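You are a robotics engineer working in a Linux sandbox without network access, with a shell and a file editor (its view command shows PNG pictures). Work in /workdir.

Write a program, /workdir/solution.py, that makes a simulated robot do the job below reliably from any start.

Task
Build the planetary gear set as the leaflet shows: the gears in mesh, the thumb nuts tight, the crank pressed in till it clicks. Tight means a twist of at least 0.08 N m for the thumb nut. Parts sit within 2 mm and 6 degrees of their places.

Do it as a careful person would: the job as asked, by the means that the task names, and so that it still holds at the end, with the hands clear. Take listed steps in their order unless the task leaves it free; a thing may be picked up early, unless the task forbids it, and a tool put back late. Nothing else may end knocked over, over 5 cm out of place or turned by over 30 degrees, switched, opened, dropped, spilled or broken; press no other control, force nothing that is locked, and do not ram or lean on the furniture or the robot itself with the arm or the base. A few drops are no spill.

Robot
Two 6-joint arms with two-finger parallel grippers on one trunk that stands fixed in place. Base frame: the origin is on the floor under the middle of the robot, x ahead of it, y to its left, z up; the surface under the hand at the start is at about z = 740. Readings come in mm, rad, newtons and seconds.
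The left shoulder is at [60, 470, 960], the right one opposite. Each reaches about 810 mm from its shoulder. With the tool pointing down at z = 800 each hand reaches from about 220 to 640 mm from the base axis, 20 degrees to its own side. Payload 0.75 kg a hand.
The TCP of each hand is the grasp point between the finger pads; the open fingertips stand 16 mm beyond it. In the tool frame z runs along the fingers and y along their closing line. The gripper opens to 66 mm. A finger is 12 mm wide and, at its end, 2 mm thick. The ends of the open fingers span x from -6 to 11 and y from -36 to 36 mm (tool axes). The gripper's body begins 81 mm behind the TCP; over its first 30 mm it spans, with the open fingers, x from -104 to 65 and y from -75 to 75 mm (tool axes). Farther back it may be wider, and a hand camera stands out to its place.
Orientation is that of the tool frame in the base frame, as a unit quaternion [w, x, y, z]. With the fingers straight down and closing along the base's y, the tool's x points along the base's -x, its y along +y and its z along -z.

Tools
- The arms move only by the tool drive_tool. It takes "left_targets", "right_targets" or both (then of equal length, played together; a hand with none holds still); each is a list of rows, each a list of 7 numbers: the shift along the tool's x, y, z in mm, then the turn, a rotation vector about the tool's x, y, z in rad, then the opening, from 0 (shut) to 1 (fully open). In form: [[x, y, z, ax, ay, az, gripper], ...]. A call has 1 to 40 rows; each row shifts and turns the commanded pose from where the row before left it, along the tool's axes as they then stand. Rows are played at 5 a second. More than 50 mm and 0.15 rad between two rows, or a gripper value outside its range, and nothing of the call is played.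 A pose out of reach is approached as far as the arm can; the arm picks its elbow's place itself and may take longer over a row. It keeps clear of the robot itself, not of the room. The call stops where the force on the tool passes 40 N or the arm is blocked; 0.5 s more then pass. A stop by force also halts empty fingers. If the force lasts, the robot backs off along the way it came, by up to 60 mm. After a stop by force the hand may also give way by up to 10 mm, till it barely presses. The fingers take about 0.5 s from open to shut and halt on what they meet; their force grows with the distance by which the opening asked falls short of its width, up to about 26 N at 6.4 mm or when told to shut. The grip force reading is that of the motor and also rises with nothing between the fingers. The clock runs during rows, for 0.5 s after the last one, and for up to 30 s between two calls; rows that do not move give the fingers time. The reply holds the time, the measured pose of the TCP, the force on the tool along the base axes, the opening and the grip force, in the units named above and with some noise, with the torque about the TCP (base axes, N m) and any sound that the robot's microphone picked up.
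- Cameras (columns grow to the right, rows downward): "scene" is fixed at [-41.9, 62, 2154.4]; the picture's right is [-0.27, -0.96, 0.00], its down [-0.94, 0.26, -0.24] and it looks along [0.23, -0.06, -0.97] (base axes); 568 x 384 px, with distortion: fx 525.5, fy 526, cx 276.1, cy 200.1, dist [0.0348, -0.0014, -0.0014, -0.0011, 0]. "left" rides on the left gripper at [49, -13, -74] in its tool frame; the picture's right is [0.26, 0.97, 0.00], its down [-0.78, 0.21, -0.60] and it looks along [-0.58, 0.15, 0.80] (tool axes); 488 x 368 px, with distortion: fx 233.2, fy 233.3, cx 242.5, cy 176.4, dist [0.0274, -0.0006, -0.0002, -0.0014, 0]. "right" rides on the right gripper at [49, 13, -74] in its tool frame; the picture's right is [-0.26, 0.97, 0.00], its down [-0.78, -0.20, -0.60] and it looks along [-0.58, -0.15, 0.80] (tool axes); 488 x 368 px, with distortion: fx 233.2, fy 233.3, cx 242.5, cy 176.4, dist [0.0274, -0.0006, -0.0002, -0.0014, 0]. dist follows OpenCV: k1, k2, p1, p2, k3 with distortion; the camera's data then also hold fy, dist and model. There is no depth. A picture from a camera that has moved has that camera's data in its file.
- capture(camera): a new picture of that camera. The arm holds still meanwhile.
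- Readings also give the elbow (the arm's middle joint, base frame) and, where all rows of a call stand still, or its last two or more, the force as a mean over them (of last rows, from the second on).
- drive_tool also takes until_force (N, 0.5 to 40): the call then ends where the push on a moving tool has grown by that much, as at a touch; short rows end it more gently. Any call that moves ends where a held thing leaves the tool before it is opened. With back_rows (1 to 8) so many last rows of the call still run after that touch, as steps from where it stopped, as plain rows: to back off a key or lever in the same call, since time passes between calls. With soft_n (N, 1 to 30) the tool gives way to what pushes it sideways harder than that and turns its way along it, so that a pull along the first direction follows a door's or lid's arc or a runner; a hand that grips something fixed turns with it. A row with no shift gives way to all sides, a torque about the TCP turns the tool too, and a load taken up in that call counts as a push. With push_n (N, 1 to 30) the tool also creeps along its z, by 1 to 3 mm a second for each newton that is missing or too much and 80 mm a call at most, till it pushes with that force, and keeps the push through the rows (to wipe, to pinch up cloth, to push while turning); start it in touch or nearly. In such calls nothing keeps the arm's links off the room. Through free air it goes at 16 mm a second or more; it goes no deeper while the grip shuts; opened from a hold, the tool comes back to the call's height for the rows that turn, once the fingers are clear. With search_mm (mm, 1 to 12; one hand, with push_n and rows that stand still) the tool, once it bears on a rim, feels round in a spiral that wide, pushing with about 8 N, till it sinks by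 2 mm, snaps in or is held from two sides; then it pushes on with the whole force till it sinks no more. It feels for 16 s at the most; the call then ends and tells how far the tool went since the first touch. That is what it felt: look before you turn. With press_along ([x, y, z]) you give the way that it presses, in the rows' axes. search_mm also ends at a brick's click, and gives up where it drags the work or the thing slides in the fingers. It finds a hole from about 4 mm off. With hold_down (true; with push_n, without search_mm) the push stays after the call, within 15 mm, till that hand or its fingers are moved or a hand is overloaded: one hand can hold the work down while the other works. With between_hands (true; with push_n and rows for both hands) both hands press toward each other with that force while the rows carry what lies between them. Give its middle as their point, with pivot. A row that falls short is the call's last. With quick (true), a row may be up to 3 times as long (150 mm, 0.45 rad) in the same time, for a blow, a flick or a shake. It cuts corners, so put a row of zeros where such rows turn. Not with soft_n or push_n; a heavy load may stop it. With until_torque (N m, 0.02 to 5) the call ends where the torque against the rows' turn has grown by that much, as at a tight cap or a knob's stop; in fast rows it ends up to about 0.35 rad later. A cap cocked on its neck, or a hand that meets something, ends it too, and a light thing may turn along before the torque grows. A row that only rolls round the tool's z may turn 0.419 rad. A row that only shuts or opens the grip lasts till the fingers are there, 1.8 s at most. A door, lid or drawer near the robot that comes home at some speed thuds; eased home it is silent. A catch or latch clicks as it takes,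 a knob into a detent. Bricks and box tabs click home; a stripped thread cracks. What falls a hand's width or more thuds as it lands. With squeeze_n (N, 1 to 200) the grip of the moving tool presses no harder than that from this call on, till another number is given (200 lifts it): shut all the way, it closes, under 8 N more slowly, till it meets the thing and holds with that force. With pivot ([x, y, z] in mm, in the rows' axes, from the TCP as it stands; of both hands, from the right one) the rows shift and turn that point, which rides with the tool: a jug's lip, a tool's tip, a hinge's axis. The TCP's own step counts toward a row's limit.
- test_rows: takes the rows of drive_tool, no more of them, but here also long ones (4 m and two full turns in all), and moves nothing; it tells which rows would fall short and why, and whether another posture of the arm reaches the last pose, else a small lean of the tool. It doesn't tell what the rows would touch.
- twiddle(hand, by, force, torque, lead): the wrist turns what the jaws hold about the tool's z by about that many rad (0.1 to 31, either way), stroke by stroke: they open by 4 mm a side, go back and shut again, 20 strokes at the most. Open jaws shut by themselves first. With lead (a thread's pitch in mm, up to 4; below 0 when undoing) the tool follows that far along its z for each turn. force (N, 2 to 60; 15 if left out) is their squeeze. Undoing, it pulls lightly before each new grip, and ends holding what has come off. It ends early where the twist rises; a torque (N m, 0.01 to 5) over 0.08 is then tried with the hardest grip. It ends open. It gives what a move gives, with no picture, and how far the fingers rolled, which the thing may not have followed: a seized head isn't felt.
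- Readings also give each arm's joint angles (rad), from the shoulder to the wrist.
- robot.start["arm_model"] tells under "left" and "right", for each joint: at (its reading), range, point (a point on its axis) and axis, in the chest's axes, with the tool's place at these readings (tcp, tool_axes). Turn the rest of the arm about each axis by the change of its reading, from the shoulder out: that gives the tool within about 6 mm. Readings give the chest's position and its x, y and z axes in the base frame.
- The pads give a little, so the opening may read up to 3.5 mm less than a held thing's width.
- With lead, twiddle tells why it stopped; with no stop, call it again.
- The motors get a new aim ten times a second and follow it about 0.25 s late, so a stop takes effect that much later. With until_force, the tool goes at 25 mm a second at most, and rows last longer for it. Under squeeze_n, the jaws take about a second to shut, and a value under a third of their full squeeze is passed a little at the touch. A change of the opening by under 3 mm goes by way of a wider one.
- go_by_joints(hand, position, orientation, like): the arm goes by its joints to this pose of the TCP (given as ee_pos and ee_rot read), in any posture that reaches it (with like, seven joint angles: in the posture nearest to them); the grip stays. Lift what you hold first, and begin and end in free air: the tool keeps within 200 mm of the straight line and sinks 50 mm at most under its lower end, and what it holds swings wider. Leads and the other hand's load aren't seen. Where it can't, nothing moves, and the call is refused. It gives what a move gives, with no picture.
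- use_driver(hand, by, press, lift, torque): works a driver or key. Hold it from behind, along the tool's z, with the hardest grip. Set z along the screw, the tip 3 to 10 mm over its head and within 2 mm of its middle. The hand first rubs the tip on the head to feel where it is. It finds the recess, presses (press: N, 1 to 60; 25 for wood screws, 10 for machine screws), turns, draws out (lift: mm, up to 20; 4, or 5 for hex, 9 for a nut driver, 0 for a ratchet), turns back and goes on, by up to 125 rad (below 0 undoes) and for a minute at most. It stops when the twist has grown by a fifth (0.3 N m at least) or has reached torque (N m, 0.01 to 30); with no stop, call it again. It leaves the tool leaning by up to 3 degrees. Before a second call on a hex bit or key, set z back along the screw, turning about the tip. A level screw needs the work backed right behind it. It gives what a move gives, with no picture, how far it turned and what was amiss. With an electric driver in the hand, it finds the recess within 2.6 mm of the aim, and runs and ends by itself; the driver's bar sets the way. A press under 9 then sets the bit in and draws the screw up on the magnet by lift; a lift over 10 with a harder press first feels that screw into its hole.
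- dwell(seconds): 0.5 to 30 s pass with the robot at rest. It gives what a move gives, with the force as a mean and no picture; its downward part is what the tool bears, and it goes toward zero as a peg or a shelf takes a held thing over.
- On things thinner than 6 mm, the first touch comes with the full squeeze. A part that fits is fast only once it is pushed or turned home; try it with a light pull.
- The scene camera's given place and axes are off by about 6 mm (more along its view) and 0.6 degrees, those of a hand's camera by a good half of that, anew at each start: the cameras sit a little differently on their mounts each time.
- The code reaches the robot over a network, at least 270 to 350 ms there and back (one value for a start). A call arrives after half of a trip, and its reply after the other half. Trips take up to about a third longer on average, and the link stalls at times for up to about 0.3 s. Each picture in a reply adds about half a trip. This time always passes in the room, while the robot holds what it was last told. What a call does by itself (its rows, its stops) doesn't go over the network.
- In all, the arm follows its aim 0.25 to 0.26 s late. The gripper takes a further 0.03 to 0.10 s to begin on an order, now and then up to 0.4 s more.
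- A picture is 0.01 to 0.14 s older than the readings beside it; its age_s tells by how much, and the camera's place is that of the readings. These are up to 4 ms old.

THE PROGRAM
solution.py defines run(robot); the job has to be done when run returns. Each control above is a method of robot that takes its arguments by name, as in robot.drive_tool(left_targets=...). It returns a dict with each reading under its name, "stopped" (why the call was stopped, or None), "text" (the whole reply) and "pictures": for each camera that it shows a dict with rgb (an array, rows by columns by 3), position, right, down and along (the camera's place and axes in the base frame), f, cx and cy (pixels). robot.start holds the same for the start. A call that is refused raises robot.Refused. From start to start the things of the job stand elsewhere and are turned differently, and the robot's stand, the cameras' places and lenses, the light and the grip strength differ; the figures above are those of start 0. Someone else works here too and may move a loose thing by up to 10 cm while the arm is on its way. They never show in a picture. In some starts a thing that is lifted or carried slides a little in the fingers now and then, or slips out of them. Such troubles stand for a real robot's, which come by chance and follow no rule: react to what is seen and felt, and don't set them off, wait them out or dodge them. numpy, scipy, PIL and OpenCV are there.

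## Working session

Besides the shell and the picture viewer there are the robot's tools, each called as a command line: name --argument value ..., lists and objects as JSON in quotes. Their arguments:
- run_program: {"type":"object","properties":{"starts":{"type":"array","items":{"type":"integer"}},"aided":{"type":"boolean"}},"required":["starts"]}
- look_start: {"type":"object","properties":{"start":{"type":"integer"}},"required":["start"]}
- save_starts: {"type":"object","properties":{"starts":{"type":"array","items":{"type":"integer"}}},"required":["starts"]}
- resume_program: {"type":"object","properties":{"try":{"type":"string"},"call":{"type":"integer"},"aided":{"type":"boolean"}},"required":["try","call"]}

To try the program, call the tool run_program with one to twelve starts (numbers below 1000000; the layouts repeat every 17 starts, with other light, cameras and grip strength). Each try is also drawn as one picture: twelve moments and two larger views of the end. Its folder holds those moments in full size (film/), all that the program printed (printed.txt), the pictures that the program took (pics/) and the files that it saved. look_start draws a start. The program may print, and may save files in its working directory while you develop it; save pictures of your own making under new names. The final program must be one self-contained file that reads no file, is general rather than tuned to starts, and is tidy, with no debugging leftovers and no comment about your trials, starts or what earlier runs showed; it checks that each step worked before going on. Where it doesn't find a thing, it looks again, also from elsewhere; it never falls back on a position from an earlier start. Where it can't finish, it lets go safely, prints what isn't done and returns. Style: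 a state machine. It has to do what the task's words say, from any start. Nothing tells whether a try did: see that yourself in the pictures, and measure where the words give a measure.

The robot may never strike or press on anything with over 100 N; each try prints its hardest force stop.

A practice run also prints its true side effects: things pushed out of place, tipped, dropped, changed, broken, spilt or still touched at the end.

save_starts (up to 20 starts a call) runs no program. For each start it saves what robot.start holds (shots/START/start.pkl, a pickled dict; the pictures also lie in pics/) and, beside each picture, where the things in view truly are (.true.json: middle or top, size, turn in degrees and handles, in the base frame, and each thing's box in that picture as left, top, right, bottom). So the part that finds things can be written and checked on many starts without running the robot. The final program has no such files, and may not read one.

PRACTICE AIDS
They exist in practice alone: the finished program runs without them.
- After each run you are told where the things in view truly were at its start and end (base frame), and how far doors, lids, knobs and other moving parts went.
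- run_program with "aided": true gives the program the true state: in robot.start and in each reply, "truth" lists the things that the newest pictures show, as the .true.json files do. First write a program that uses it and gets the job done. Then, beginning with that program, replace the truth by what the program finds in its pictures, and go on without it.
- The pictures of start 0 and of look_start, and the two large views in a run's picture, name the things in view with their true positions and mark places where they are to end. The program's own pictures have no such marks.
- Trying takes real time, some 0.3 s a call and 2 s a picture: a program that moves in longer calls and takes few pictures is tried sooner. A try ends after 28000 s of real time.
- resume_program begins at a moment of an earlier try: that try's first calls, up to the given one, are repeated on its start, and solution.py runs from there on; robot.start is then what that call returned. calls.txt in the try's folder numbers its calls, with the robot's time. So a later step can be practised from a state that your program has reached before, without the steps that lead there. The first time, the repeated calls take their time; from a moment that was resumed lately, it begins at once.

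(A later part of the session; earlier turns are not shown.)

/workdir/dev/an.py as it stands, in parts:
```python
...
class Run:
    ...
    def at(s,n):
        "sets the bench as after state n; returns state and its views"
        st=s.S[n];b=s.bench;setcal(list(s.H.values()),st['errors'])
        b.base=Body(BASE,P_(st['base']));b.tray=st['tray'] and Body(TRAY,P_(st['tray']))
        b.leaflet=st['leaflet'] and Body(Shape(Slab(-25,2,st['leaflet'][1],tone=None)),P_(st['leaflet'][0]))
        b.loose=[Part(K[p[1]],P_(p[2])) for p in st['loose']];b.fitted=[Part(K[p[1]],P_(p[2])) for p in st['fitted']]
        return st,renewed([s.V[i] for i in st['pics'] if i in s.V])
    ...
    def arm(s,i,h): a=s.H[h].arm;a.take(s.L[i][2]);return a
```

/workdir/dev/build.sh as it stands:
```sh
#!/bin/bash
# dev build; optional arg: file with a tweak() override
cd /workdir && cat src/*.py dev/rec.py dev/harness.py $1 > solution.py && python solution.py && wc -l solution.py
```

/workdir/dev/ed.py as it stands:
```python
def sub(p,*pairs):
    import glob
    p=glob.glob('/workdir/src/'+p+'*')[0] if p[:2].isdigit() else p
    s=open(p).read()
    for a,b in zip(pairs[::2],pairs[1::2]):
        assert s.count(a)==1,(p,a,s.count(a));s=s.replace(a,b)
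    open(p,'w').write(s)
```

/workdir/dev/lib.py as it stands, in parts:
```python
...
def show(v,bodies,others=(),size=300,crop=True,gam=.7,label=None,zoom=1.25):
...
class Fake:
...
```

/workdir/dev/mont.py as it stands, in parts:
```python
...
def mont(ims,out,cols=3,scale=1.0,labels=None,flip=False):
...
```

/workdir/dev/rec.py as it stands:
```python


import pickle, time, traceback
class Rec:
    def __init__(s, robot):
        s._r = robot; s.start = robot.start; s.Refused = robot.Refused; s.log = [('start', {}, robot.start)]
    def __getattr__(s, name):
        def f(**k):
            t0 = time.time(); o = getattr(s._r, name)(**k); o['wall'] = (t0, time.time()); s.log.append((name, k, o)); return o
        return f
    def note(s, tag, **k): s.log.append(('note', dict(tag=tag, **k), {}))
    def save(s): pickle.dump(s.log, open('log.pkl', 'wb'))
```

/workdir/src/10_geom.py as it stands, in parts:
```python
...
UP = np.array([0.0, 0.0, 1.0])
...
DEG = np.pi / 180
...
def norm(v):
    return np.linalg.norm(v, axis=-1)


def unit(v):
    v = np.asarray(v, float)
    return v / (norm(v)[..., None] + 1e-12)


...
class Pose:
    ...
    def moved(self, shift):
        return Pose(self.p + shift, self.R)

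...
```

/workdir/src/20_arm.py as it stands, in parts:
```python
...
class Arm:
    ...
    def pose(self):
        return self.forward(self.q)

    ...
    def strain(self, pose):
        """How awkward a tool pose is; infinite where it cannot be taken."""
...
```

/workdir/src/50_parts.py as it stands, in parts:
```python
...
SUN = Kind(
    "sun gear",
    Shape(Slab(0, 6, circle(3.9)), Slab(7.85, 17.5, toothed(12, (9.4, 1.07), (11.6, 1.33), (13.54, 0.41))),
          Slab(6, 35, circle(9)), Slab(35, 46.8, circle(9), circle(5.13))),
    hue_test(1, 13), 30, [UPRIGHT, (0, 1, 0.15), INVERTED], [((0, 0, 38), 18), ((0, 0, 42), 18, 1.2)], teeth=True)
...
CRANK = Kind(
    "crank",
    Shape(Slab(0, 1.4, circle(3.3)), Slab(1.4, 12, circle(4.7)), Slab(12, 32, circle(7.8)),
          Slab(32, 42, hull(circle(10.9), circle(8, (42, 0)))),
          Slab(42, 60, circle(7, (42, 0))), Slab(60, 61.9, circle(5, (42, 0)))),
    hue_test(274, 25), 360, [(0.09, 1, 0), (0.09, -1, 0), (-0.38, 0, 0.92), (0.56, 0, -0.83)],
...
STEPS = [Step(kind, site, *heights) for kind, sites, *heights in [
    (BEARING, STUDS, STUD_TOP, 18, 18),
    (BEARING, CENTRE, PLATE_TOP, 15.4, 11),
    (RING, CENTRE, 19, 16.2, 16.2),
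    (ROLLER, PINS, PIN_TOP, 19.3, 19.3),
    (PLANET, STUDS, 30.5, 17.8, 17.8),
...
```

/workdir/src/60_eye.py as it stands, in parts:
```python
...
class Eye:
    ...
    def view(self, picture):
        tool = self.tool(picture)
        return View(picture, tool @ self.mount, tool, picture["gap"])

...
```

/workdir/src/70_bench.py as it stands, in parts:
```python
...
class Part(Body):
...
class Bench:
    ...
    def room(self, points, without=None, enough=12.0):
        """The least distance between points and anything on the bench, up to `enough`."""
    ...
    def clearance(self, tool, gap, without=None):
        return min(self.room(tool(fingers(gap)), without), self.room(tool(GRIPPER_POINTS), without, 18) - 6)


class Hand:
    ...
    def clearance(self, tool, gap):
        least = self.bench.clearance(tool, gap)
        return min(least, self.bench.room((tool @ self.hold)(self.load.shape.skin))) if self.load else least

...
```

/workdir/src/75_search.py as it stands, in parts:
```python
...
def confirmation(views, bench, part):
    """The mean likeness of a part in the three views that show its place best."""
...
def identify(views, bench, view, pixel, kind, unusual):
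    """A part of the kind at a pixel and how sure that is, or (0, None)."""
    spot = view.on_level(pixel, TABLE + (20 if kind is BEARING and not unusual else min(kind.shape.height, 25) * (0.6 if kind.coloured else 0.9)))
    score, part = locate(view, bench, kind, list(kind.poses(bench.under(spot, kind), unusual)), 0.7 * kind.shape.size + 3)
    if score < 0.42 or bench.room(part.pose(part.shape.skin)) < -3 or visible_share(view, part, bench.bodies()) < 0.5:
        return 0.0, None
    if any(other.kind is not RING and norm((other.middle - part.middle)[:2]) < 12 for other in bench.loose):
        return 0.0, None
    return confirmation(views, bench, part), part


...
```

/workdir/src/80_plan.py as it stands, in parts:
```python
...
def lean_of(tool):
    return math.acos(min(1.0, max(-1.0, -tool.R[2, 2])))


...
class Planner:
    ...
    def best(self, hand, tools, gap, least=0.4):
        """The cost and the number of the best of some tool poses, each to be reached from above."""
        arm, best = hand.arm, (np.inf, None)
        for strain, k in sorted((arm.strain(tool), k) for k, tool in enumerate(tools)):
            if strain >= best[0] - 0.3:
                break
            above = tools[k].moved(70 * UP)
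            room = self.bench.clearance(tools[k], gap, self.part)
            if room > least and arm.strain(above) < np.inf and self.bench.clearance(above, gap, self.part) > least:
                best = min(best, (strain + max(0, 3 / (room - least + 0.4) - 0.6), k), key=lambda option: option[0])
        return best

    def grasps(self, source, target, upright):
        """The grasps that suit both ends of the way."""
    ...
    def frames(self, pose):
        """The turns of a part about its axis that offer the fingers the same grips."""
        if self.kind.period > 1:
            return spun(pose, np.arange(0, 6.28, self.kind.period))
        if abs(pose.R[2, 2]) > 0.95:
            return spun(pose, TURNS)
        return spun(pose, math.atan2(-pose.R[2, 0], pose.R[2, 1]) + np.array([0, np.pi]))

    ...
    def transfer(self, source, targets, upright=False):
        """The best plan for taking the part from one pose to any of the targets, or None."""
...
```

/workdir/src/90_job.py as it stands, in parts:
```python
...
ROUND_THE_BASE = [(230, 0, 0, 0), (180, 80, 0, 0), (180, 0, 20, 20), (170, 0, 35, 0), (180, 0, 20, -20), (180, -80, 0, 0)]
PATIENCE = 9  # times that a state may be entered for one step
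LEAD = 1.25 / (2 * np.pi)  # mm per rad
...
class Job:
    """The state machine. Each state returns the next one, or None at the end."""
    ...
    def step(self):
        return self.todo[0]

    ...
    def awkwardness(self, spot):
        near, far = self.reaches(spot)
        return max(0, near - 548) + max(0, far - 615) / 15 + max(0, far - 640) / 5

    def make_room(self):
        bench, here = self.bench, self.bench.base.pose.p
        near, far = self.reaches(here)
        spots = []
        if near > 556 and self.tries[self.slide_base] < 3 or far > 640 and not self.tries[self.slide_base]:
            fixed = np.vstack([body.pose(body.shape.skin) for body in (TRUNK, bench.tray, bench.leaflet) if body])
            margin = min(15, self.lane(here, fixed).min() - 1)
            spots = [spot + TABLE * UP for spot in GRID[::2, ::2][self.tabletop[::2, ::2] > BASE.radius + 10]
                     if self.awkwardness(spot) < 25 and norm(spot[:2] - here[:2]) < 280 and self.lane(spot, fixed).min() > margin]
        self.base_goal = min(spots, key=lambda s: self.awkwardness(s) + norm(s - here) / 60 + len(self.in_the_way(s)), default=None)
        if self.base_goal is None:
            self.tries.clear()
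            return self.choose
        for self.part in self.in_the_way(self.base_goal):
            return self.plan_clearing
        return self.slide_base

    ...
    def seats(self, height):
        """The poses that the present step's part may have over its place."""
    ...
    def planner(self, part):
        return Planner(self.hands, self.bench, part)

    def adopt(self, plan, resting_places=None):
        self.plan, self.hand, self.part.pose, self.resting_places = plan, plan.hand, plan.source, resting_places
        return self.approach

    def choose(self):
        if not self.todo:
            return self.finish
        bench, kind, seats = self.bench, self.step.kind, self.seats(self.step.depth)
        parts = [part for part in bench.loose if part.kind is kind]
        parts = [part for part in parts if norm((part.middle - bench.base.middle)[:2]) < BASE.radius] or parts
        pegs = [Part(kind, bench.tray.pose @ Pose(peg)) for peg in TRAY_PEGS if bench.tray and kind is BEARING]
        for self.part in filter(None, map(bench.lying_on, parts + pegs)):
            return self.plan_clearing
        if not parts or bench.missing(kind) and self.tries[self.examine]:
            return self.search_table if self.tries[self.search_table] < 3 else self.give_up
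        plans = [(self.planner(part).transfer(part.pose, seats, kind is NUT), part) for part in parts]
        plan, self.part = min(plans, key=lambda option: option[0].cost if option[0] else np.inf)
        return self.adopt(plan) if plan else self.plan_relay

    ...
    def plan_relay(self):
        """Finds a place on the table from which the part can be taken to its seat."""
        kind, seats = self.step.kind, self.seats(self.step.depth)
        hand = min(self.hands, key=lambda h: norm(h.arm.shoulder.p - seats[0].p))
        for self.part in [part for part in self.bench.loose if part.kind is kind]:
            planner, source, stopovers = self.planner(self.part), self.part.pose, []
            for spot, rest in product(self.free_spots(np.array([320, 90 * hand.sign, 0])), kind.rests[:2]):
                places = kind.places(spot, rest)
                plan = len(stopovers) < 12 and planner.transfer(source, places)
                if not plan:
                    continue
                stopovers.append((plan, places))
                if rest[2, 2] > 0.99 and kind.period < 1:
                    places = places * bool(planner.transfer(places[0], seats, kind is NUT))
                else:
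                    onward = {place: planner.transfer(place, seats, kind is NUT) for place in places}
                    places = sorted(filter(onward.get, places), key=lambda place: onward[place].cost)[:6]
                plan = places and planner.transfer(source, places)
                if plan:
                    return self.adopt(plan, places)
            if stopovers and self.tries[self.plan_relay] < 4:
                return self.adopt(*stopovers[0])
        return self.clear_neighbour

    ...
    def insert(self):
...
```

View /workdir/v/a.png

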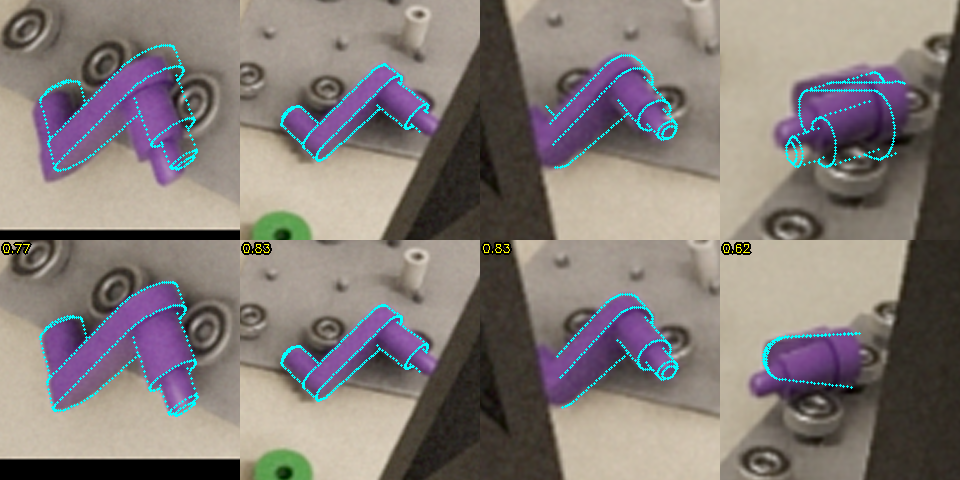

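```bash
cd /workdir && cat > /tmp/e.py <<'E'
import sys; sys.path.insert(0,'dev')
from ed import sub
sub('75','''    if score < 0.42 or bench.room(part.pose(part.shape.skin)) < -3 or''','''    if score < 0.42:
        return 0.0, None
    depths = [0] if abs(part.pose.R[2, 2]) > 0.99 else [0, -6, 6, 12]
    along_sight = [Part(kind, part.pose.moved(depth * unit(view.camera.p - part.middle))) for depth in depths]
    scores = [confirmation(views, bench, part) - 0.004 * abs(depth) for part, depth in zip(along_sight, depths)]
    part = along_sight[np.argmax(scores)]
    if bench.room(part.pose(part.shape.skin)) < -3 or''','''    return confirmation(views, bench, part), part''','''    return max(scores), part''')
sub('80','''            above = tools[k].moved(70 * UP)
''','''            above = tools[k].moved(40 * UP)
''','''self.bench.clearance(above, gap, self.part) > least:''','''self.bench.clearance(above.moved(30 * UP), gap, self.part) > least:''')
sub('90','near - 548','near - 545','near > 556','near > 552',
'''        return self.adopt(plan) if plan else self.plan_relay''','''        return self.adopt(plan) if plan and (plan.cost < AWKWARD or self.tries[self.plan_relay]) else self.plan_relay''',
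'''        kind, seats = self.step.kind, self.seats(self.step.depth)
        hand = min''','''        kind, seats = self.step.kind, self.seats(self.step.depth)
        choosy = self.tries[self.plan_relay] == 1
        hand = min''',
'''                plan = places and planner.transfer(source, places)
                if plan:
                    return self.adopt(plan, places)
            if stopovers and self.tries[self.plan_relay] < 4:
                return self.adopt(*stopovers[0])
        return self.clear_neighbour''','''                plan = places and planner.transfer(source, places)
                if plan and not (choosy and plan.cost > AWKWARD - 1):
                    return self.adopt(plan, places)
            if stopovers and self.tries[self.plan_relay] % 2 == 0:
                return self.adopt(*stopovers[0])
        return self.choose if choosy else self.clear_neighbour''',
'''PATIENCE = 9 ''','''AWKWARD = 6.5  # cost of a plan from which a way in two legs is looked for
PATIENCE = 9 ''')
E
python /tmp/e.py; export OMP_NUM_THREADS=1; rm /tmp/stock009_start12*;  (time python dev/sim.py 12 4 16  > /tmp/o1 2>&1) 2>&1 | grep real & python dev/sim.py 0 10 8 1 > /tmp/o2 2>&1; wait; cat /tmp/o1 /tmp/o2
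```

```text
real	1m42.374s
Not fitted: 1 x ball bearing
Not fitted: 1 x ring gear
Not fitted: 3 x guide roller
Not fitted: 3 x planet gear
Not fitted: 1 x sun gear
Not fitted: 3 x spacer sleeve
Not fitted: 1 x spider plate
Not fitted: 3 x thumb nut
Not fitted: 1 x crank
12 {'bea': 1} finish 3 t 297 cpu 8 [('search_table', 2), ('choose', 2)] slide[-28.   2.] cr:l3> be:l5 be:l10 be:l15 SEARCH_TABLE SEARCH_TABLE SEARCH_TABLE GIVE_UP
4  finish 20 t 967 cpu 26 [('choose', 10), ('carry', 7)] ro:r0> sl:l5> slide[-78. -43.] be:l15 be:l5 be:l15 be:l20(5) ri:r5 ro:l10 ro:r0 ro:r50(5) pl:r0 pl:r0 pl:l40(4) su:l35 sl:l20 sl:l5 sl:l20 sp:r0 nu:r0 nu:r0 nu:r0 cr:l20> cr:l35(5)
16  finish 20 t 1078 cpu 41 [('plan_relay', 19), ('carry', 8)] cr:l5> ro:r5> pl:l5> nu:l0> slide[-212.   -4.] be:l0 be:l0 be:l0 be:l10 ri:r15 ro:l5 ro:r5 ro:l10 pl:l5 pl:r15 pl:r5 su:l0 sl:l0 sl:l0 sl:l25 sp:r15 nu:l0 nu:r25> nu:l0 nu:l20> nu:l0 cr:l54(8)> cr:l35(4)
0  finish 20 t 938 cpu 30 [('choose', 11), ('carry', 10)] slide[-72. -14.] be:l0 be:l0 be:l0 be:l10 ri:r5 ro:l0 ro:l15 ro:l15 pl:r15 pl:r5 pl:r15 su:l5 sl:l0 sl:l0 sl:l10 sp:r15 nu:l0 nu:l0 nu:l5> nu:l0 cr:l6> cr:l35(5)
10  finish 20 t 992 cpu 26 [('carry', 9), ('choose', 8)] sl:l0> slide[-94.  22.] be:l0 be:l0 be:l5 be:l10 ri:r5 ro:l0 ro:l5 ro:l10 pl:l15 pl:r10 pl:r20 su:l5 sl:l0 sl:l10 sl:l10 sp:r15 nu:r20> nu:l0 nu:l20> nu:l0 nu:l5> nu:l0 cr:l11> cr:l40(8)
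8  finish 20 t 961 cpu 24 [('choose', 8), ('carry', 7)] slide[-41.  17.] be:l0 be:l0 be:l0 be:l10 ri:r5 ro:l5 ro:l5 ro:r5 pl:l20 pl:r15 pl:r5 su:l0 sl:l0 sl:l0 sl:r5 sp:r15 nu:l0 nu:l25> nu:l0 nu:r0 cr:l34(5)> cr:l40(5)
1  finish 20 t 964 cpu 25 [('choose', 9), ('carry', 8)] slide[-87. -68.] be:l15 be:l5 be:l15 be:l20(5) ri:r5 ro:l5 ro:l10 ro:l25 pl:r0 pl:r0 pl:r45(5) su:l15 sl:l15 sl:l5 sl:l25 sp:r5 nu:r0 nu:l0 nu:l20> nu:r0 cr:l7> cr:l35(5)
```

```bash
cd /workdir && dev/build.sh && df -h . | tail -1
```

```text
2059 solution.py
/dev/vda        252G  4.1G   78G   5% /
```

run_program --starts '[18,21,25,28,29,30,31,32,33,34,37,40]' --aided true

```text
start 18: the program ran to its end; ended at 1641 s after 745 calls; force stops 0; side effects: none; picture: runs/017_start18/film.png
truly, at the start (base frame, mm): gear set base middle [479.0, 29.0, 775.0], turned -84.0 degrees; ball bearing middle [452.0, 364.0, 756.0], turned -92.0 degrees; ball bearing middle [451.0, 319.0, 756.0], turned -92.0 degrees; ball bearing middle [450.0, 274.0, 756.0], turned -92.0 degrees; ball bearing middle [449.0, 229.0, 756.0], turned -92.0 degrees; ring gear middle [508.0, -142.0, 747.0], turned -100.0 degrees; planet gear middle [377.0, -165.0, 751.0], turned 174.0 degrees; spacer sleeve middle [413.0, 152.0, 753.0], turned 75.0 degrees; planet gear middle [288.0, -126.0, 751.0], turned 96.0 degrees; spacer sleeve middle [630.0, 144.0, 753.0], turned 4.0 degrees; planet gear middle [616.0, 2.0, 751.0], turned -78.0 degrees; spacer sleeve middle [285.0, 298.0, 753.0], turned -4.0 degrees; guide roller middle [393.0, 422.0, 750.0], turned 169.0 degrees; guide roller middle [615.0, 317.0, 750.0], turned -72.0 degrees; guide roller middle [389.0, 243.0, 750.0], turned 170.0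 degrees; sun gear middle [292.0, 143.0, 763.0], turned 109.0 degrees
truly, at the end (base frame, mm): gear set base middle [400.0, -48.0, 775.0], turned -98.0 degrees; ring gear middle [399.0, -48.0, 763.0], turned -113.0 degrees; planet gear middle [389.0, -21.0, 769.0], turned -179.0 degrees; spacer sleeve middle [389.0, -21.0, 778.0], turned 57.0 degrees; planet gear middle [381.0, -73.0, 769.0], turned 62.0 degrees; planet gear middle [430.0, -53.0, 769.0], turned -138.0 degrees; guide roller middle [440.0, 3.0, 770.0], turned 4.0 degrees; guide roller middle [335.0, -39.0, 770.0], turned -85.0 degrees; guide roller middle [424.0, -109.0, 770.0], turned -20.0 degrees; sun gear middle [399.0, -49.0, 776.0], turned 170.0 degrees; spider plate middle [407.0, -50.0, 795.0], turned -98.0 degrees; thumb nut middle [381.0, -72.0, 807.0], turned 96.0 degrees; thumb nut middle [429.0, -53.0, 807.0], turned 48.0 degrees; thumb nut middle [389.0, -20.0, 807.0], turned -6.0 degrees; crank middle [396.0, -69.0, 818.0], turned -100.0 degrees; peg board middle [499.0, 295.0, 764.0], turned -92.0 degrees

start 21: the simulator could not run this start; take another

start 25: the program ran to its end; ended at 1512 s after 740 calls; force stops 0; side effects: none; picture: runs/017_start25/film.png
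truly, at the start (base frame, mm): gear set base middle [434.0, 20.0, 775.0], turned -87.0 degrees; ball bearing middle [391.0, 294.0, 756.0], turned -94.0 degrees; ball bearing middle [388.0, 249.0, 756.0], turned -94.0 degrees; ball bearing middle [385.0, 205.0, 756.0], turned -94.0 degrees; ball bearing middle [382.0, 160.0, 756.0], turned -94.0 degrees; ring gear middle [489.0, -178.0, 747.0], turned 25.0 degrees; planet gear middle [295.0, -125.0, 751.0], turned 6.0 degrees; spacer sleeve middle [280.0, -57.0, 753.0], turned -95.0 degrees; planet gear middle [294.0, -233.0, 751.0], turned -162.0 degrees; spacer sleeve middle [248.0, 148.0, 753.0], turned 158.0 degrees; planet gear middle [433.0, -319.0, 751.0], turned -143.0 degrees; spacer sleeve middle [271.0, 189.0, 753.0], turned -104.0 degrees; guide roller middle [326.0, 283.0, 750.0], turned -85.0 degrees; guide roller middle [262.0, 87.0, 750.0], turned -88.0 degrees; guide roller middle [246.0, 11.0, 750.0], turned 126.0 degrees; sun gear middle [469.0, 389.0, 763.0], turned -180.0 degrees
truly, at the end (base frame, mm): gear set base middle [390.0, 28.0, 775.0], turned -94.0 degrees; ring gear middle [390.0, 28.0, 763.0], turned -1.0 degrees; planet gear middle [377.0, 54.0, 769.0], turned 73.0 degrees; planet gear middle [419.0, 25.0, 769.0], turned 133.0 degrees; planet gear middle [373.0, 3.0, 769.0], turned -87.0 degrees; guide roller middle [325.0, 32.0, 770.0], turned -123.0 degrees; guide roller middle [418.0, -31.0, 770.0], turned -123.0 degrees; guide roller middle [427.0, 82.0, 770.0], turned 45.0 degrees; spider plate middle [386.0, 35.0, 795.0], turned 26.0 degrees; thumb nut middle [377.0, 55.0, 807.0], turned -46.0 degrees; thumb nut middle [420.0, 25.0, 807.0], turned -148.0 degrees;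 thumb nut middle [373.0, 3.0, 807.0], turned 170.0 degrees; crank middle [376.0, 43.0, 818.0], turned 131.0 degrees; peg board middle [435.0, 224.0, 764.0], turned -94.0 degrees

start 28: the program ran to its end; ended at 1643 s after 769 calls; force stops 0; side effects: none; picture: runs/017_start28/film.png
truly, at the start (base frame, mm): gear set base middle [440.0, 45.0, 775.0], turned 23.0 degrees; ball bearing middle [413.0, 332.0, 756.0], turned -91.0 degrees; ball bearing middle [412.0, 287.0, 756.0], turned -91.0 degrees; ball bearing middle [411.0, 242.0, 756.0], turned -91.0 degrees; ball bearing middle [410.0, 197.0, 756.0], turned -91.0 degrees; ring gear middle [530.0, -139.0, 747.0], turned 178.0 degrees; planet gear middle [313.0, -191.0, 751.0], turned -37.0 degrees; spacer sleeve middle [320.0, 202.0, 753.0], turned -144.0 degrees; planet gear middle [359.0, -265.0, 751.0], turned 15.0 degrees; spacer sleeve middle [588.0, 85.0, 753.0], turned 25.0 degrees; planet gear middle [429.0, -337.0, 751.0], turned -87.0 degrees; spacer sleeve middle [340.0, 311.0, 753.0], turned -30.0 degrees; guide roller middle [267.0, -31.0, 750.0], turned 35.0 degrees; guide roller middle [284.0, 317.0, 750.0], turned -165.0 degrees; sun gear middle [253.0, 234.0, 763.0], turned -145.0 degrees; spider plate middle [596.0, -285.0, 744.0], turned -137.0 degrees
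truly, at the end (base frame, mm): gear set base middle [391.0, 47.0, 775.0], turned 23.0 degrees; ring gear middle [391.0, 47.0, 763.0], turned -161.0 degrees; planet gear middle [373.0, 23.0, 769.0], turned -27.0 degrees; planet gear middle [421.0, 43.0, 769.0], turned 132.0 degrees; planet gear middle [379.0, 75.0, 769.0], turned 32.0 degrees; guide roller middle [417.0, -13.0, 770.0], turned -2.0 degrees; guide roller middle [431.0, 99.0, 770.0], turned 177.0 degrees; guide roller middle [326.0, 55.0, 770.0], turned -156.0 degrees; sun gear middle [391.0, 47.0, 776.0], turned 159.0 degrees; spider plate middle [398.0, 46.0, 795.0], turned -97.0 degrees; thumb nut middle [421.0, 44.0, 807.0], turned -116.0 degrees; thumb nut middle [379.0, 75.0, 807.0], turned -119.0 degrees; thumb nut middle [373.0, 23.0, 807.0], turned -41.0 degrees; crank middle [399.0, 28.0, 818.0], turned -68.0 degrees; peg board middle [460.0, 263.0, 764.0], turned -91.0 degrees

start 29: the program ran to its end; ended at 1560 s after 760 calls; force stops 0; side effects: none; picture: runs/017_start29/film.png
truly, at the start (base frame, mm): gear set base middle [421.0, -42.0, 775.0], turned -112.0 degrees; ball bearing middle [438.0, 279.0, 756.0], turned -100.0 degrees; ball bearing middle [430.0, 235.0, 756.0], turned -100.0 degrees; ball bearing middle [422.0, 190.0, 756.0], turned -100.0 degrees; ball bearing middle [415.0, 146.0, 756.0], turned -100.0 degrees; ring gear middle [521.0, -231.0, 747.0], turned -92.0 degrees; planet gear middle [570.0, -328.0, 751.0], turned 177.0 degrees; spacer sleeve middle [547.0, 342.0, 753.0], turned 117.0 degrees; planet gear middle [526.0, -397.0, 751.0], turned 174.0 degrees; spacer sleeve middle [480.0, 188.0, 759.0], turned 72.0 degrees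; planet gear middle [231.0, -323.0, 751.0], turned -175.0 degrees; spacer sleeve middle [255.0, -56.0, 753.0], turned 146.0 degrees; guide roller middle [560.0, 67.0, 750.0], turned -80.0 degrees; guide roller middle [335.0, 253.0, 750.0], turned 138.0 degrees; guide roller middle [278.0, 178.0, 750.0], turned -156.0 degrees; sun gear middle [310.0, 106.0, 763.0], turned -99.0 degrees
truly, at the end (base frame, mm): gear set base middle [400.0, -49.0, 775.0], turned -116.0 degrees; ring gear middle [400.0, -49.0, 763.0], turned -43.0 degrees; planet gear middle [375.0, -66.0, 769.0], turned -143.0 degrees; planet gear middle [427.0, -62.0, 769.0], turned -163.0 degrees; planet gear middle [398.0, -19.0, 769.0], turned 116.0 degrees; guide roller middle [404.0, -114.0, 770.0], turned -121.0 degrees; guide roller middle [341.0, -20.0, 770.0], turned 127.0 degrees; guide roller middle [455.0, -13.0, 770.0], turned -76.0 degrees; spider plate middle [393.0, -53.0, 795.0], turned 124.0 degrees; thumb nut middle [427.0, -62.0, 807.0], turned -6.0 degrees; thumb nut middle [398.0, -19.0, 807.0], turned 47.0 degrees; thumb nut middle [375.0, -66.0, 807.0], turned -15.0 degrees; crank middle [392.0, -30.0, 818.0], turned 110.0 degrees; peg board middle [476.0, 204.0, 764.0], turned -100.0 degrees

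start 30: the simulator could not run this start; take another

start 31: the simulator could not run this start; take another

start 32: the program ran to its end; ended at 1648 s after 756 calls; force stops 0; side effects: none; picture: runs/017_start32/film.png
truly, at the start (base frame, mm): gear set base middle [423.0, 28.0, 775.0], turned -178.0 degrees; ball bearing middle [411.0, 286.0, 756.0], turned -88.0 degrees; ball bearing middle [412.0, 241.0, 756.0], turned -88.0 degrees; ball bearing middle [414.0, 196.0, 756.0], turned -88.0 degrees; ball bearing middle [415.0, 151.0, 756.0], turned -88.0 degrees; ring gear middle [517.0, -157.0, 747.0], turned -77.0 degrees; planet gear middle [229.0, -321.0, 751.0], turned -48.0 degrees; spacer sleeve middle [467.0, 184.0, 759.0], turned 97.0 degrees; planet gear middle [350.0, -365.0, 751.0], turned -3.0 degrees; spacer sleeve middle [360.0, 135.0, 753.0], turned 11.0 degrees; spacer sleeve middle [290.0, 330.0, 753.0], turned -14.0 degrees; guide roller middle [514.0, 382.0, 750.0], turned 147.0 degrees; guide roller middle [218.0, 307.0, 750.0], turned -29.0 degrees; guide roller middle [601.0, 185.0, 750.0], turned -1.0 degrees; sun gear middle [317.0, 209.0, 763.0], turned -104.0 degrees; spider plate middle [344.0, -155.0, 744.0], turned -89.0 degrees
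truly, at the end (base frame, mm): gear set base middle [382.0, -27.0, 775.0], turned -172.0 degrees; ring gear middle [382.0, -27.0, 763.0], turned -33.0 degrees; planet gear middle [386.0, -57.0, 769.0], turned -43.0 degrees; planet gear middle [354.0, -15.0, 769.0], turned 38.0 degrees; planet gear middle [406.0, -9.0, 769.0], turned 119.0 degrees; guide roller middle [373.0, 38.0, 770.0], turned 112.0 degrees; guide roller middle [443.0, -52.0, 770.0], turned 95.0 degrees; guide roller middle [330.0, -67.0, 770.0], turned -38.0 degrees; spider plate middle [384.0, -35.0, 795.0], turned -172.0 degrees; thumb nut middle [386.0, -57.0, 807.0], turned 74.0 degrees; thumb nut middle [354.0, -16.0, 807.0], turned 50.0 degrees; thumb nut middle [406.0, -9.0, 807.0], turned -2.0 degrees; crank middle [399.0, -16.0, 818.0], turned 36.0 degrees; peg board middle [462.0, 220.0, 764.0], turned -88.0 degrees

start 33: the program ran to its end; ended at 1884 s after 837 calls; force stops 0; side effects: none; picture: runs/017_start33/film.png
truly, at the start (base frame, mm): gear set base middle [603.0, 52.0, 775.0], turned -78.0 degrees; ball bearing middle [568.0, 355.0, 756.0], turned -83.0 degrees; ball bearing middle [573.0, 310.0, 756.0], turned -83.0 degrees; ball bearing middle [579.0, 265.0, 756.0], turned -83.0 degrees; ball bearing middle [584.0, 221.0, 756.0], turned -83.0 degrees; ring gear middle [611.0, -150.0, 747.0], turned -149.0 degrees; planet gear middle [359.0, 50.0, 751.0], turned -162.0 degrees; spacer sleeve middle [670.0, 230.0, 759.0], turned -6.0 degrees; planet gear middle [498.0, -372.0, 751.0], turned -124.0 degrees; spacer sleeve middle [371.0, 272.0, 753.0], turned 55.0 degrees; planet gear middle [318.0, -217.0, 751.0], turned 9.0 degrees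; spacer sleeve middle [399.0, 238.0, 753.0], turned 24.0 degrees; guide roller middle [412.0, -8.0, 750.0], turned -108.0 degrees; guide roller middle [462.0, 213.0, 750.0], turned -135.0 degrees; guide roller middle [446.0, 436.0, 750.0], turned -116.0 degrees; sun gear middle [476.0, 279.0, 763.0], turned -48.0 degrees
truly, at the end (base frame, mm): gear set base middle [395.0, 35.0, 775.0], turned -84.0 degrees; ring gear middle [395.0, 35.0, 763.0], turned -148.0 degrees; planet gear middle [424.0, 39.0, 769.0], turned -135.0 degrees; spacer sleeve middle [383.0, 8.0, 778.0], turned -10.0 degrees; planet gear middle [377.0, 59.0, 769.0], turned -136.0 degrees; spacer sleeve middle [424.0, 39.0, 778.0], turned 28.0 degrees; planet gear middle [383.0, 8.0, 769.0], turned 25.0 degrees; spacer sleeve middle [377.0, 59.0, 778.0], turned -12.0 degrees; guide roller middle [433.0, -17.0, 770.0], turned -95.0 degrees; guide roller middle [330.0, 28.0, 770.0], turned -161.0 degrees; guide roller middle [421.0, 95.0, 770.0], turned 144.0 degrees; sun gear middle [395.0, 35.0, 775.0], turned -94.0 degrees; spider plate middle [391.0, 41.0, 795.0], turned 37.0 degrees; thumb nut middle [424.0, 39.0, 807.0], turned 64.0 degrees; thumb nut middle [383.0, 8.0, 807.0], turned 108.0 degrees; thumb nut middle [377.0, 59.0, 807.0], turned -70.0 degrees
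Not fitted: 1 x crank

start 34: the program ran to its end; ended at 866 s after 381 calls; force stops 0; side effects: none; picture: runs/017_start34/film.png
truly, at the start (base frame, mm): gear set base middle [459.0, 47.0, 775.0], turned -92.0 degrees; ball bearing middle [404.0, 352.0, 756.0], turned -90.0 degrees; ball bearing middle [404.0, 307.0, 756.0], turned -90.0 degrees; ball bearing middle [404.0, 262.0, 756.0], turned -90.0 degrees; ball bearing middle [404.0, 217.0, 756.0], turned -90.0 degrees; ring gear middle [465.0, -135.0, 747.0], turned -62.0 degrees; planet gear middle [614.0, -241.0, 751.0], turned -119.0 degrees; spacer sleeve middle [568.0, 167.0, 753.0], turned -58.0 degrees; planet gear middle [326.0, -108.0, 751.0], turned -80.0 degrees; spacer sleeve middle [321.0, 135.0, 753.0], turned -133.0 degrees; planet gear middle [373.0, -341.0, 751.0], turned 29.0 degrees; spacer sleeve middle [288.0, 22.0, 753.0], turned -159.0 degrees; guide roller middle [226.0, 308.0, 750.0], turned -117.0 degrees; guide roller middle [290.0, 408.0, 750.0], turned 167.0 degrees; guide roller middle [439.0, 443.0, 750.0], turned 20.0 degrees; sun gear middle [242.0, 227.0, 763.0], turned -119.0 degrees
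truly, at the end (base frame, mm): gear set base middle [391.0, 44.0, 775.0], turned -90.0 degrees; ring gear middle [391.0, 44.0, 763.0], turned -19.0 degrees; planet gear middle [377.0, 70.0, 769.0], turned -78.0 degrees; spacer sleeve middle [568.0, 167.0, 753.0], turned -58.0 degrees; planet gear middle [375.0, 18.0, 769.0], turned -78.0 degrees; spacer sleeve middle [321.0, 135.0, 753.0], turned -133.0 degrees; planet gear middle [421.0, 44.0, 769.0], turned -18.0 degrees; spacer sleeve middle [288.0, 22.0, 753.0], turned -159.0 degrees; guide roller middle [423.0, 100.0, 770.0], turned -130.0 degrees; guide roller middle [423.0, -13.0, 770.0], turned -98.0 degrees; guide roller middle [325.0, 44.0, 770.0], turned -48.0 degrees; sun gear middle [243.0, 204.0, 753.0], turned 167.0 degrees; spider plate middle [266.0, -345.0, 744.0], turned -168.0 degrees; thumb nut middle [565.0, 252.0, 747.0], turned 120.0 degrees; thumb nut middle [470.0, 160.0, 747.0], turned 88.0 degrees; thumb nut middle [239.0, -18.0, 747.0], turned 154.0 degrees
Not fitted: 1 x sun gear
Not fitted: 3 x spacer sleeve
Not fitted: 1 x spider plate
Not fitted: 3 x thumb nut
Not fitted: 1 x crank

start 37: the program ran to its end; ended at 1560 s after 759 calls; force stops 0; side effects: none; picture: runs/017_start37/film.png
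truly, at the start (base frame, mm): gear set base middle [388.0, 29.0, 775.0], turned -96.0 degrees; ball bearing middle [306.0, 321.0, 756.0], turned -90.0 degrees; ball bearing middle [306.0, 276.0, 756.0], turned -90.0 degrees; ball bearing middle [306.0, 231.0, 756.0], turned -90.0 degrees; ball bearing middle [306.0, 186.0, 756.0], turned -90.0 degrees; ring gear middle [418.0, -140.0, 747.0], turned -175.0 degrees; planet gear middle [245.0, -154.0, 751.0], turned 72.0 degrees; spacer sleeve middle [530.0, 229.0, 753.0], turned 91.0 degrees; planet gear middle [405.0, -306.0, 751.0], turned 31.0 degrees; spacer sleeve middle [516.0, -22.0, 753.0], turned 99.0 degrees; planet gear middle [315.0, -326.0, 751.0], turned 151.0 degrees; spacer sleeve middle [273.0, 380.0, 753.0], turned 109.0 degrees; guide roller middle [465.0, 171.0, 750.0], turned -78.0 degrees; guide roller middle [249.0, 271.0, 750.0], turned -83.0 degrees; guide roller middle [225.0, 342.0, 750.0], turned -175.0 degrees; sun gear middle [500.0, 320.0, 763.0], turned -49.0 degrees
truly, at the end (base frame, mm): gear set base middle [391.0, 29.0, 775.0], turned -97.0 degrees; ring gear middle [392.0, 29.0, 763.0], turned 144.0 degrees; planet gear middle [380.0, 57.0, 769.0], turned -13.0 degrees; planet gear middle [421.0, 26.0, 769.0], turned -33.0 degrees; planet gear middle [373.0, 6.0, 769.0], turned -171.0 degrees; guide roller middle [431.0, 81.0, 770.0], turned -97.0 degrees; guide roller middle [327.0, 38.0, 770.0], turned -56.0 degrees; guide roller middle [417.0, -31.0, 770.0], turned 11.0 degrees; spider plate middle [398.0, 29.0, 795.0], turned -97.0 degrees; thumb nut middle [373.0, 5.0, 807.0], turned -4.0 degrees; thumb nut middle [421.0, 26.0, 807.0], turned 104.0 degrees; thumb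 nut middle [380.0, 57.0, 807.0], turned 0.0 degrees; crank middle [378.0, 46.0, 818.0], turned 129.0 degrees; peg board middle [356.0, 254.0, 764.0], turned -90.0 degrees

start 40: the simulator could not run this start; take another
```

```bash
cd /workdir; export OMP_NUM_THREADS=1; ls runs | grep 017; ls runs/017_start21 2>/dev/null; python dev/brief.py 017_start{18,25,28,29,32,33,34,37}
```

```text
017_start18
017_start21
017_start25
017_start28
017_start29
017_start30
017_start31
017_start32
017_start33
017_start34
017_start37
017_start40
pics
printed.txt
solution.py
017_start18 SLIDE_BASE#4 be be be be riP2w7#47 ro ro ro plw1 pl plw1 su sl sl sl spw1 nu N7 nu> nu N7 nu> nu N8 cr> cr PRESS#205 FINISH#209 t1641 
017_start25 SLIDE_BASE#4 be be be be riw3#47 ro ro row4#74 plw1 plw1 pl su sl sl sl sp nu N7 nu N7 nu> nu N7 cr> cr PRESS#199 FINISH#203 t1512 
017_start28 SLIDE_BASE#4 bew1 be be be ri row3#56 ro ro pl pl plw1 suw1 sl sl sl spw2+8#146 EXAMINE#149 nu N7 REcarry#166 nu N7 nu> nuw1 N7 cr> cr PRESS#202 FINISH#206 t1642 
017_start29 SLIDE_BASE#4 cr> be be be be-2 riw1 ro ro ro pl pl pl suw1 sl sl sl sp nu N7 nu> nu N7 nu> nu N7 REapproach#201 cr PRESS#207 FINISH#211 t1560 
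017_start32 SLIDE_BASE#4 beP2w8#11 be be be ri ro ro ro pl pl pl suw2#110 LOOK_AROUN#116 sl sl EXAMINE#134 slw1 sp nu N7 nu N7 nu> nu N7 cr> cr PRESS#203 FINISH#207 t1648 
017_start33 cr> pl> ro> nu> SLIDE_BASE#28 be bew1 be be riw2#71 row2+13#80 EXAMINE#83 ro row1 roP2w5#107 plw1 pl pl suw1 sl slw1 sl sp nu N7 nu> nu N8 nu N7 LOOK_AROUN#224 CLEAR_NEIG#227 LOOK_AROUN#228 CLEAR_NEIG#231 LOOK_AROUN#232 CLEAR_NEIG#235 LOOK_AROUN#236 CLEAR_NEIG#239 LOOK_AROUN#240 CLEAR_NEIG#243 LOOK_AROUN#244 CLEAR_NEIG#247 LOOK_AROUN#248 CLEAR_NEIG#251 LOOK_AROUN#252 GIVE_UP#254 FINISH#255 t1884 
017_start34 SLIDE_BASE#4 bew1 be bew1 be ri ro ro ro pl plw1 pl LOOK_AROUN#107 CLEAR_NEIG#112 LOOK_AROUN#113 CLEAR_NEIG#116 LOOK_AROUN#117 CLEAR_NEIG#120 LOOK_AROUN#121 CLEAR_NEIG#124 LOOK_AROUN#125 CLEAR_NEIG#128 LOOK_AROUN#129 CLEAR_NEIG#132 LOOK_AROUN#133 CLEAR_NEIG#136 LOOK_AROUN#137 GIVE_UP#139 FINISH#140 t866 
017_start37 be be be be ri ro ro row1 plw2#81 plP1w3#90 plw2#99 suw1 sl EXAMINE#120 sl slw1 spw2+8#145 EXAMINE#148 nuw3#155 N7 nu> nu N7 nu> nu N7 cr> cr PRESS#205 FINISH#209 t1560 
```

View /workdir/runs/017_start29/film.png

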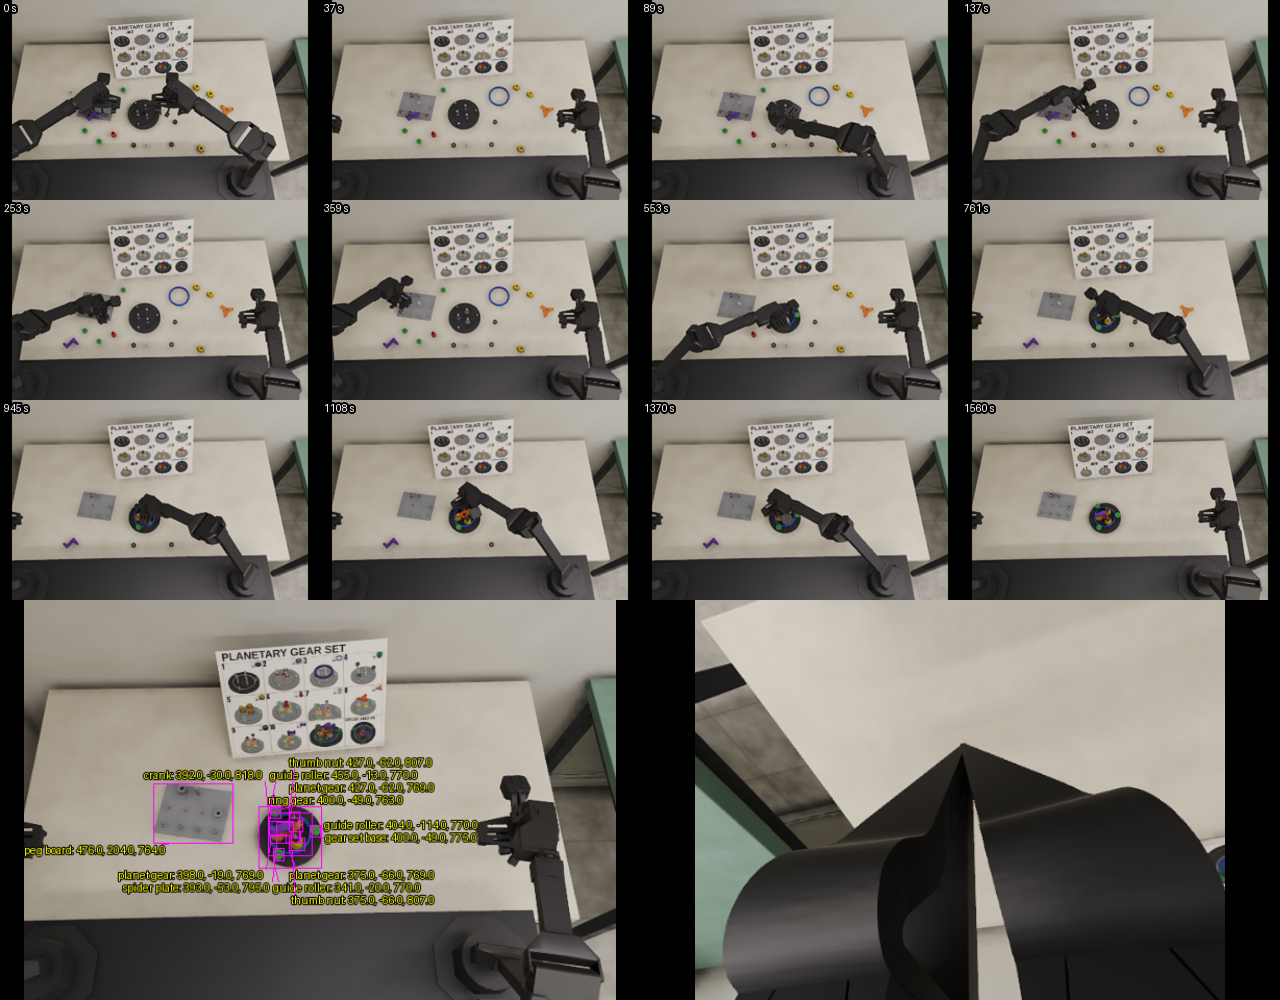

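```bash
cd /workdir && export OMP_NUM_THREADS=1; for s in 21 30 31 40 18 34; do echo $s $(ls runs/017_start$s/pics | wc -l) $(ls -lt --time-style=full-iso runs/017_start$s/pics | sed -n 2p | cut -c30-70) $(cat runs/017_start$s/printed.txt | head -3); done; free -g | head -2; python dev/brief.py 017_start34:103-114 017_start33:221-229 017_start32:107-118
```

```text
21 48 74 1970-01-01 00:00:00.000000000 +0000 00
30 66 75 1970-01-01 00:00:00.000000000 +0000 00
31 66 74 1970-01-01 00:00:00.000000000 +0000 00
40 66 76 1970-01-01 00:00:00.000000000 +0000 00
18 244 76 1970-01-01 00:00:00.000000000 +0000 00
34 174 76 1970-01-01 00:00:00.000000000 +0000 00 Not fitted: 1 x sun gear Not fitted: 3 x spacer sleeve Not fitted: 1 x spider plate
               total        used        free      shared  buff/cache   available
Mem:               3           0           2           0           0           3
017_start34 103:inspect(3s b0.63 site0.86@0.3) 104:tick_off(0s) 
105:choose(sun l 0s) 106:approach(13s loc0.25) 107:look_around(8s) 
108:choose(sun l 0s) 109:plan_relay(0s) 
110:choose(sun l 0s) 111:plan_relay(0s) 112:clear_neighbour(0s) 113:look_around(12s) 
114:choose(sun l 0s)
017_start33 
221:choose(cra r 0s) 222:plan_relay(0s) 223:approach(30s loc0.48) 224:look_around(6s) 
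225:choose(cra l 0s) 226:plan_relay(0s) 227:clear_neighbour(0s) 228:look_around(14s) 
229:choose(cra l 0s)
017_start32 107:grasp(7s) 108:carry(6s) 109:sight(0s load0.68 b0.59) 110:insert(32s peck1 rock2 h-0.0) 111:release(2s) 112:inspect(3s b0.66 site0.80@0.3) 113:tick_off(0s) 
114:choose(sle l 0s) 115:approach(5s loc0.13) 116:look_around(4s) 
117:choose(sle l 0s) 118:approach(5s loc0.92)
```

```bash
cd /workdir && export OMP_NUM_THREADS=1; cat >> dev/an.py <<'E'
    def track(s,name,tol=2):
        "prints when the truth of a named thing changes"
        seen=[]
        for i,(n,k,o) in enumerate(s.L):
            for t in o.get('truth') or ():
                if name in t['name']:
                    c=np.array(t['centre']);st=max([m for m,x in enumerate(s.S) if x['i0']<=i] or [-1])
                    old=[x for x in seen if norm(c-x[0])<tol]
                    if old: old[0][2]=st
                    else: seen.append([c,st,st])
        print(name,*['%s#%d-%d'%(c.round(1),a,b) for c,a,b in seen])
    def job(s,n):
        st,V=s.at(n);r=Fake();r.start=s.L[0][2];j=Job(r);j.bench=s.bench;j.hands=list(s.H.values());j.tabletop=[x['tabletop'] for x in s.S if x['tabletop'] is not None][0]
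        j.todo=STEPS[sum(x['name']=='tick_off' for x in s.S[:n+1]):];return j
E
cat > /tmp/c.py <<'E'
import sys; sys.path.insert(0,'dev')
import resource
from an import *
print('rss',resource.getrusage(0).ru_maxrss/1e3)
ims=[]
for run,kind,ns in (('017_start34',SUN,(106,107)),('017_start33',CRANK,(223,224))):
    R=Run(run);R.track(kind.name)
    for n in (ns[0]-1,)+ns:
        st,V=R.at(n);c=([p for p in R.bench.loose if p.kind is kind] or [c])[0]
        if V: ims.append(show(V[-1],[c],size=400,zoom=2.5,label=str(n)))
    j=R.job(ns[1]);b=j.bench;P=j.planner(c);print(c.middle,c.pose.R[:,2],c.pose.R[:,0]);o=[]
    for cost,g,w in P.grasps(c.pose,c.pose,False):
      for f in P.frames(c.pose):
        t=f@g
        if min(h.arm.strain(t) for h in j.hands)<99: o.append((round(b.clearance(t,w+6,c),1),round(b.clearance(t.moved(70*UP),w+6,c),1),round(lean_of(t)/DEG),w))
    print(np.array(sorted(o)[-4:]).tolist())
mont(ims,'v/a.png',2)
E
python /tmp/c.py
```

```text
rss 182.8
sun gear [242. 227. 763.]#-1-67 [243. 204. 753.]#70-140
[247.67 206.27 751.19] [-0.04  0.99 -0.14] [1.   0.05 0.08]
[[-5.2, 12.0, 2.0, 18.0], [-5.1, 12.0, 3.0, 18.0], [-4.9, 12.0, 2.0, 18.0], [-4.7, 12.0, 2.0, 18.0]]
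crank
[347.39 185.7  760.77] [-0.32  0.18 -0.93] [-0.66  0.67  0.35]
[[3.1, 12.0, 36.0, 15.6], [3.1, 12.0, 36.0, 15.6], [3.1, 12.0, 40.0, 15.6], [3.1, 12.0, 40.0, 15.6]]
```

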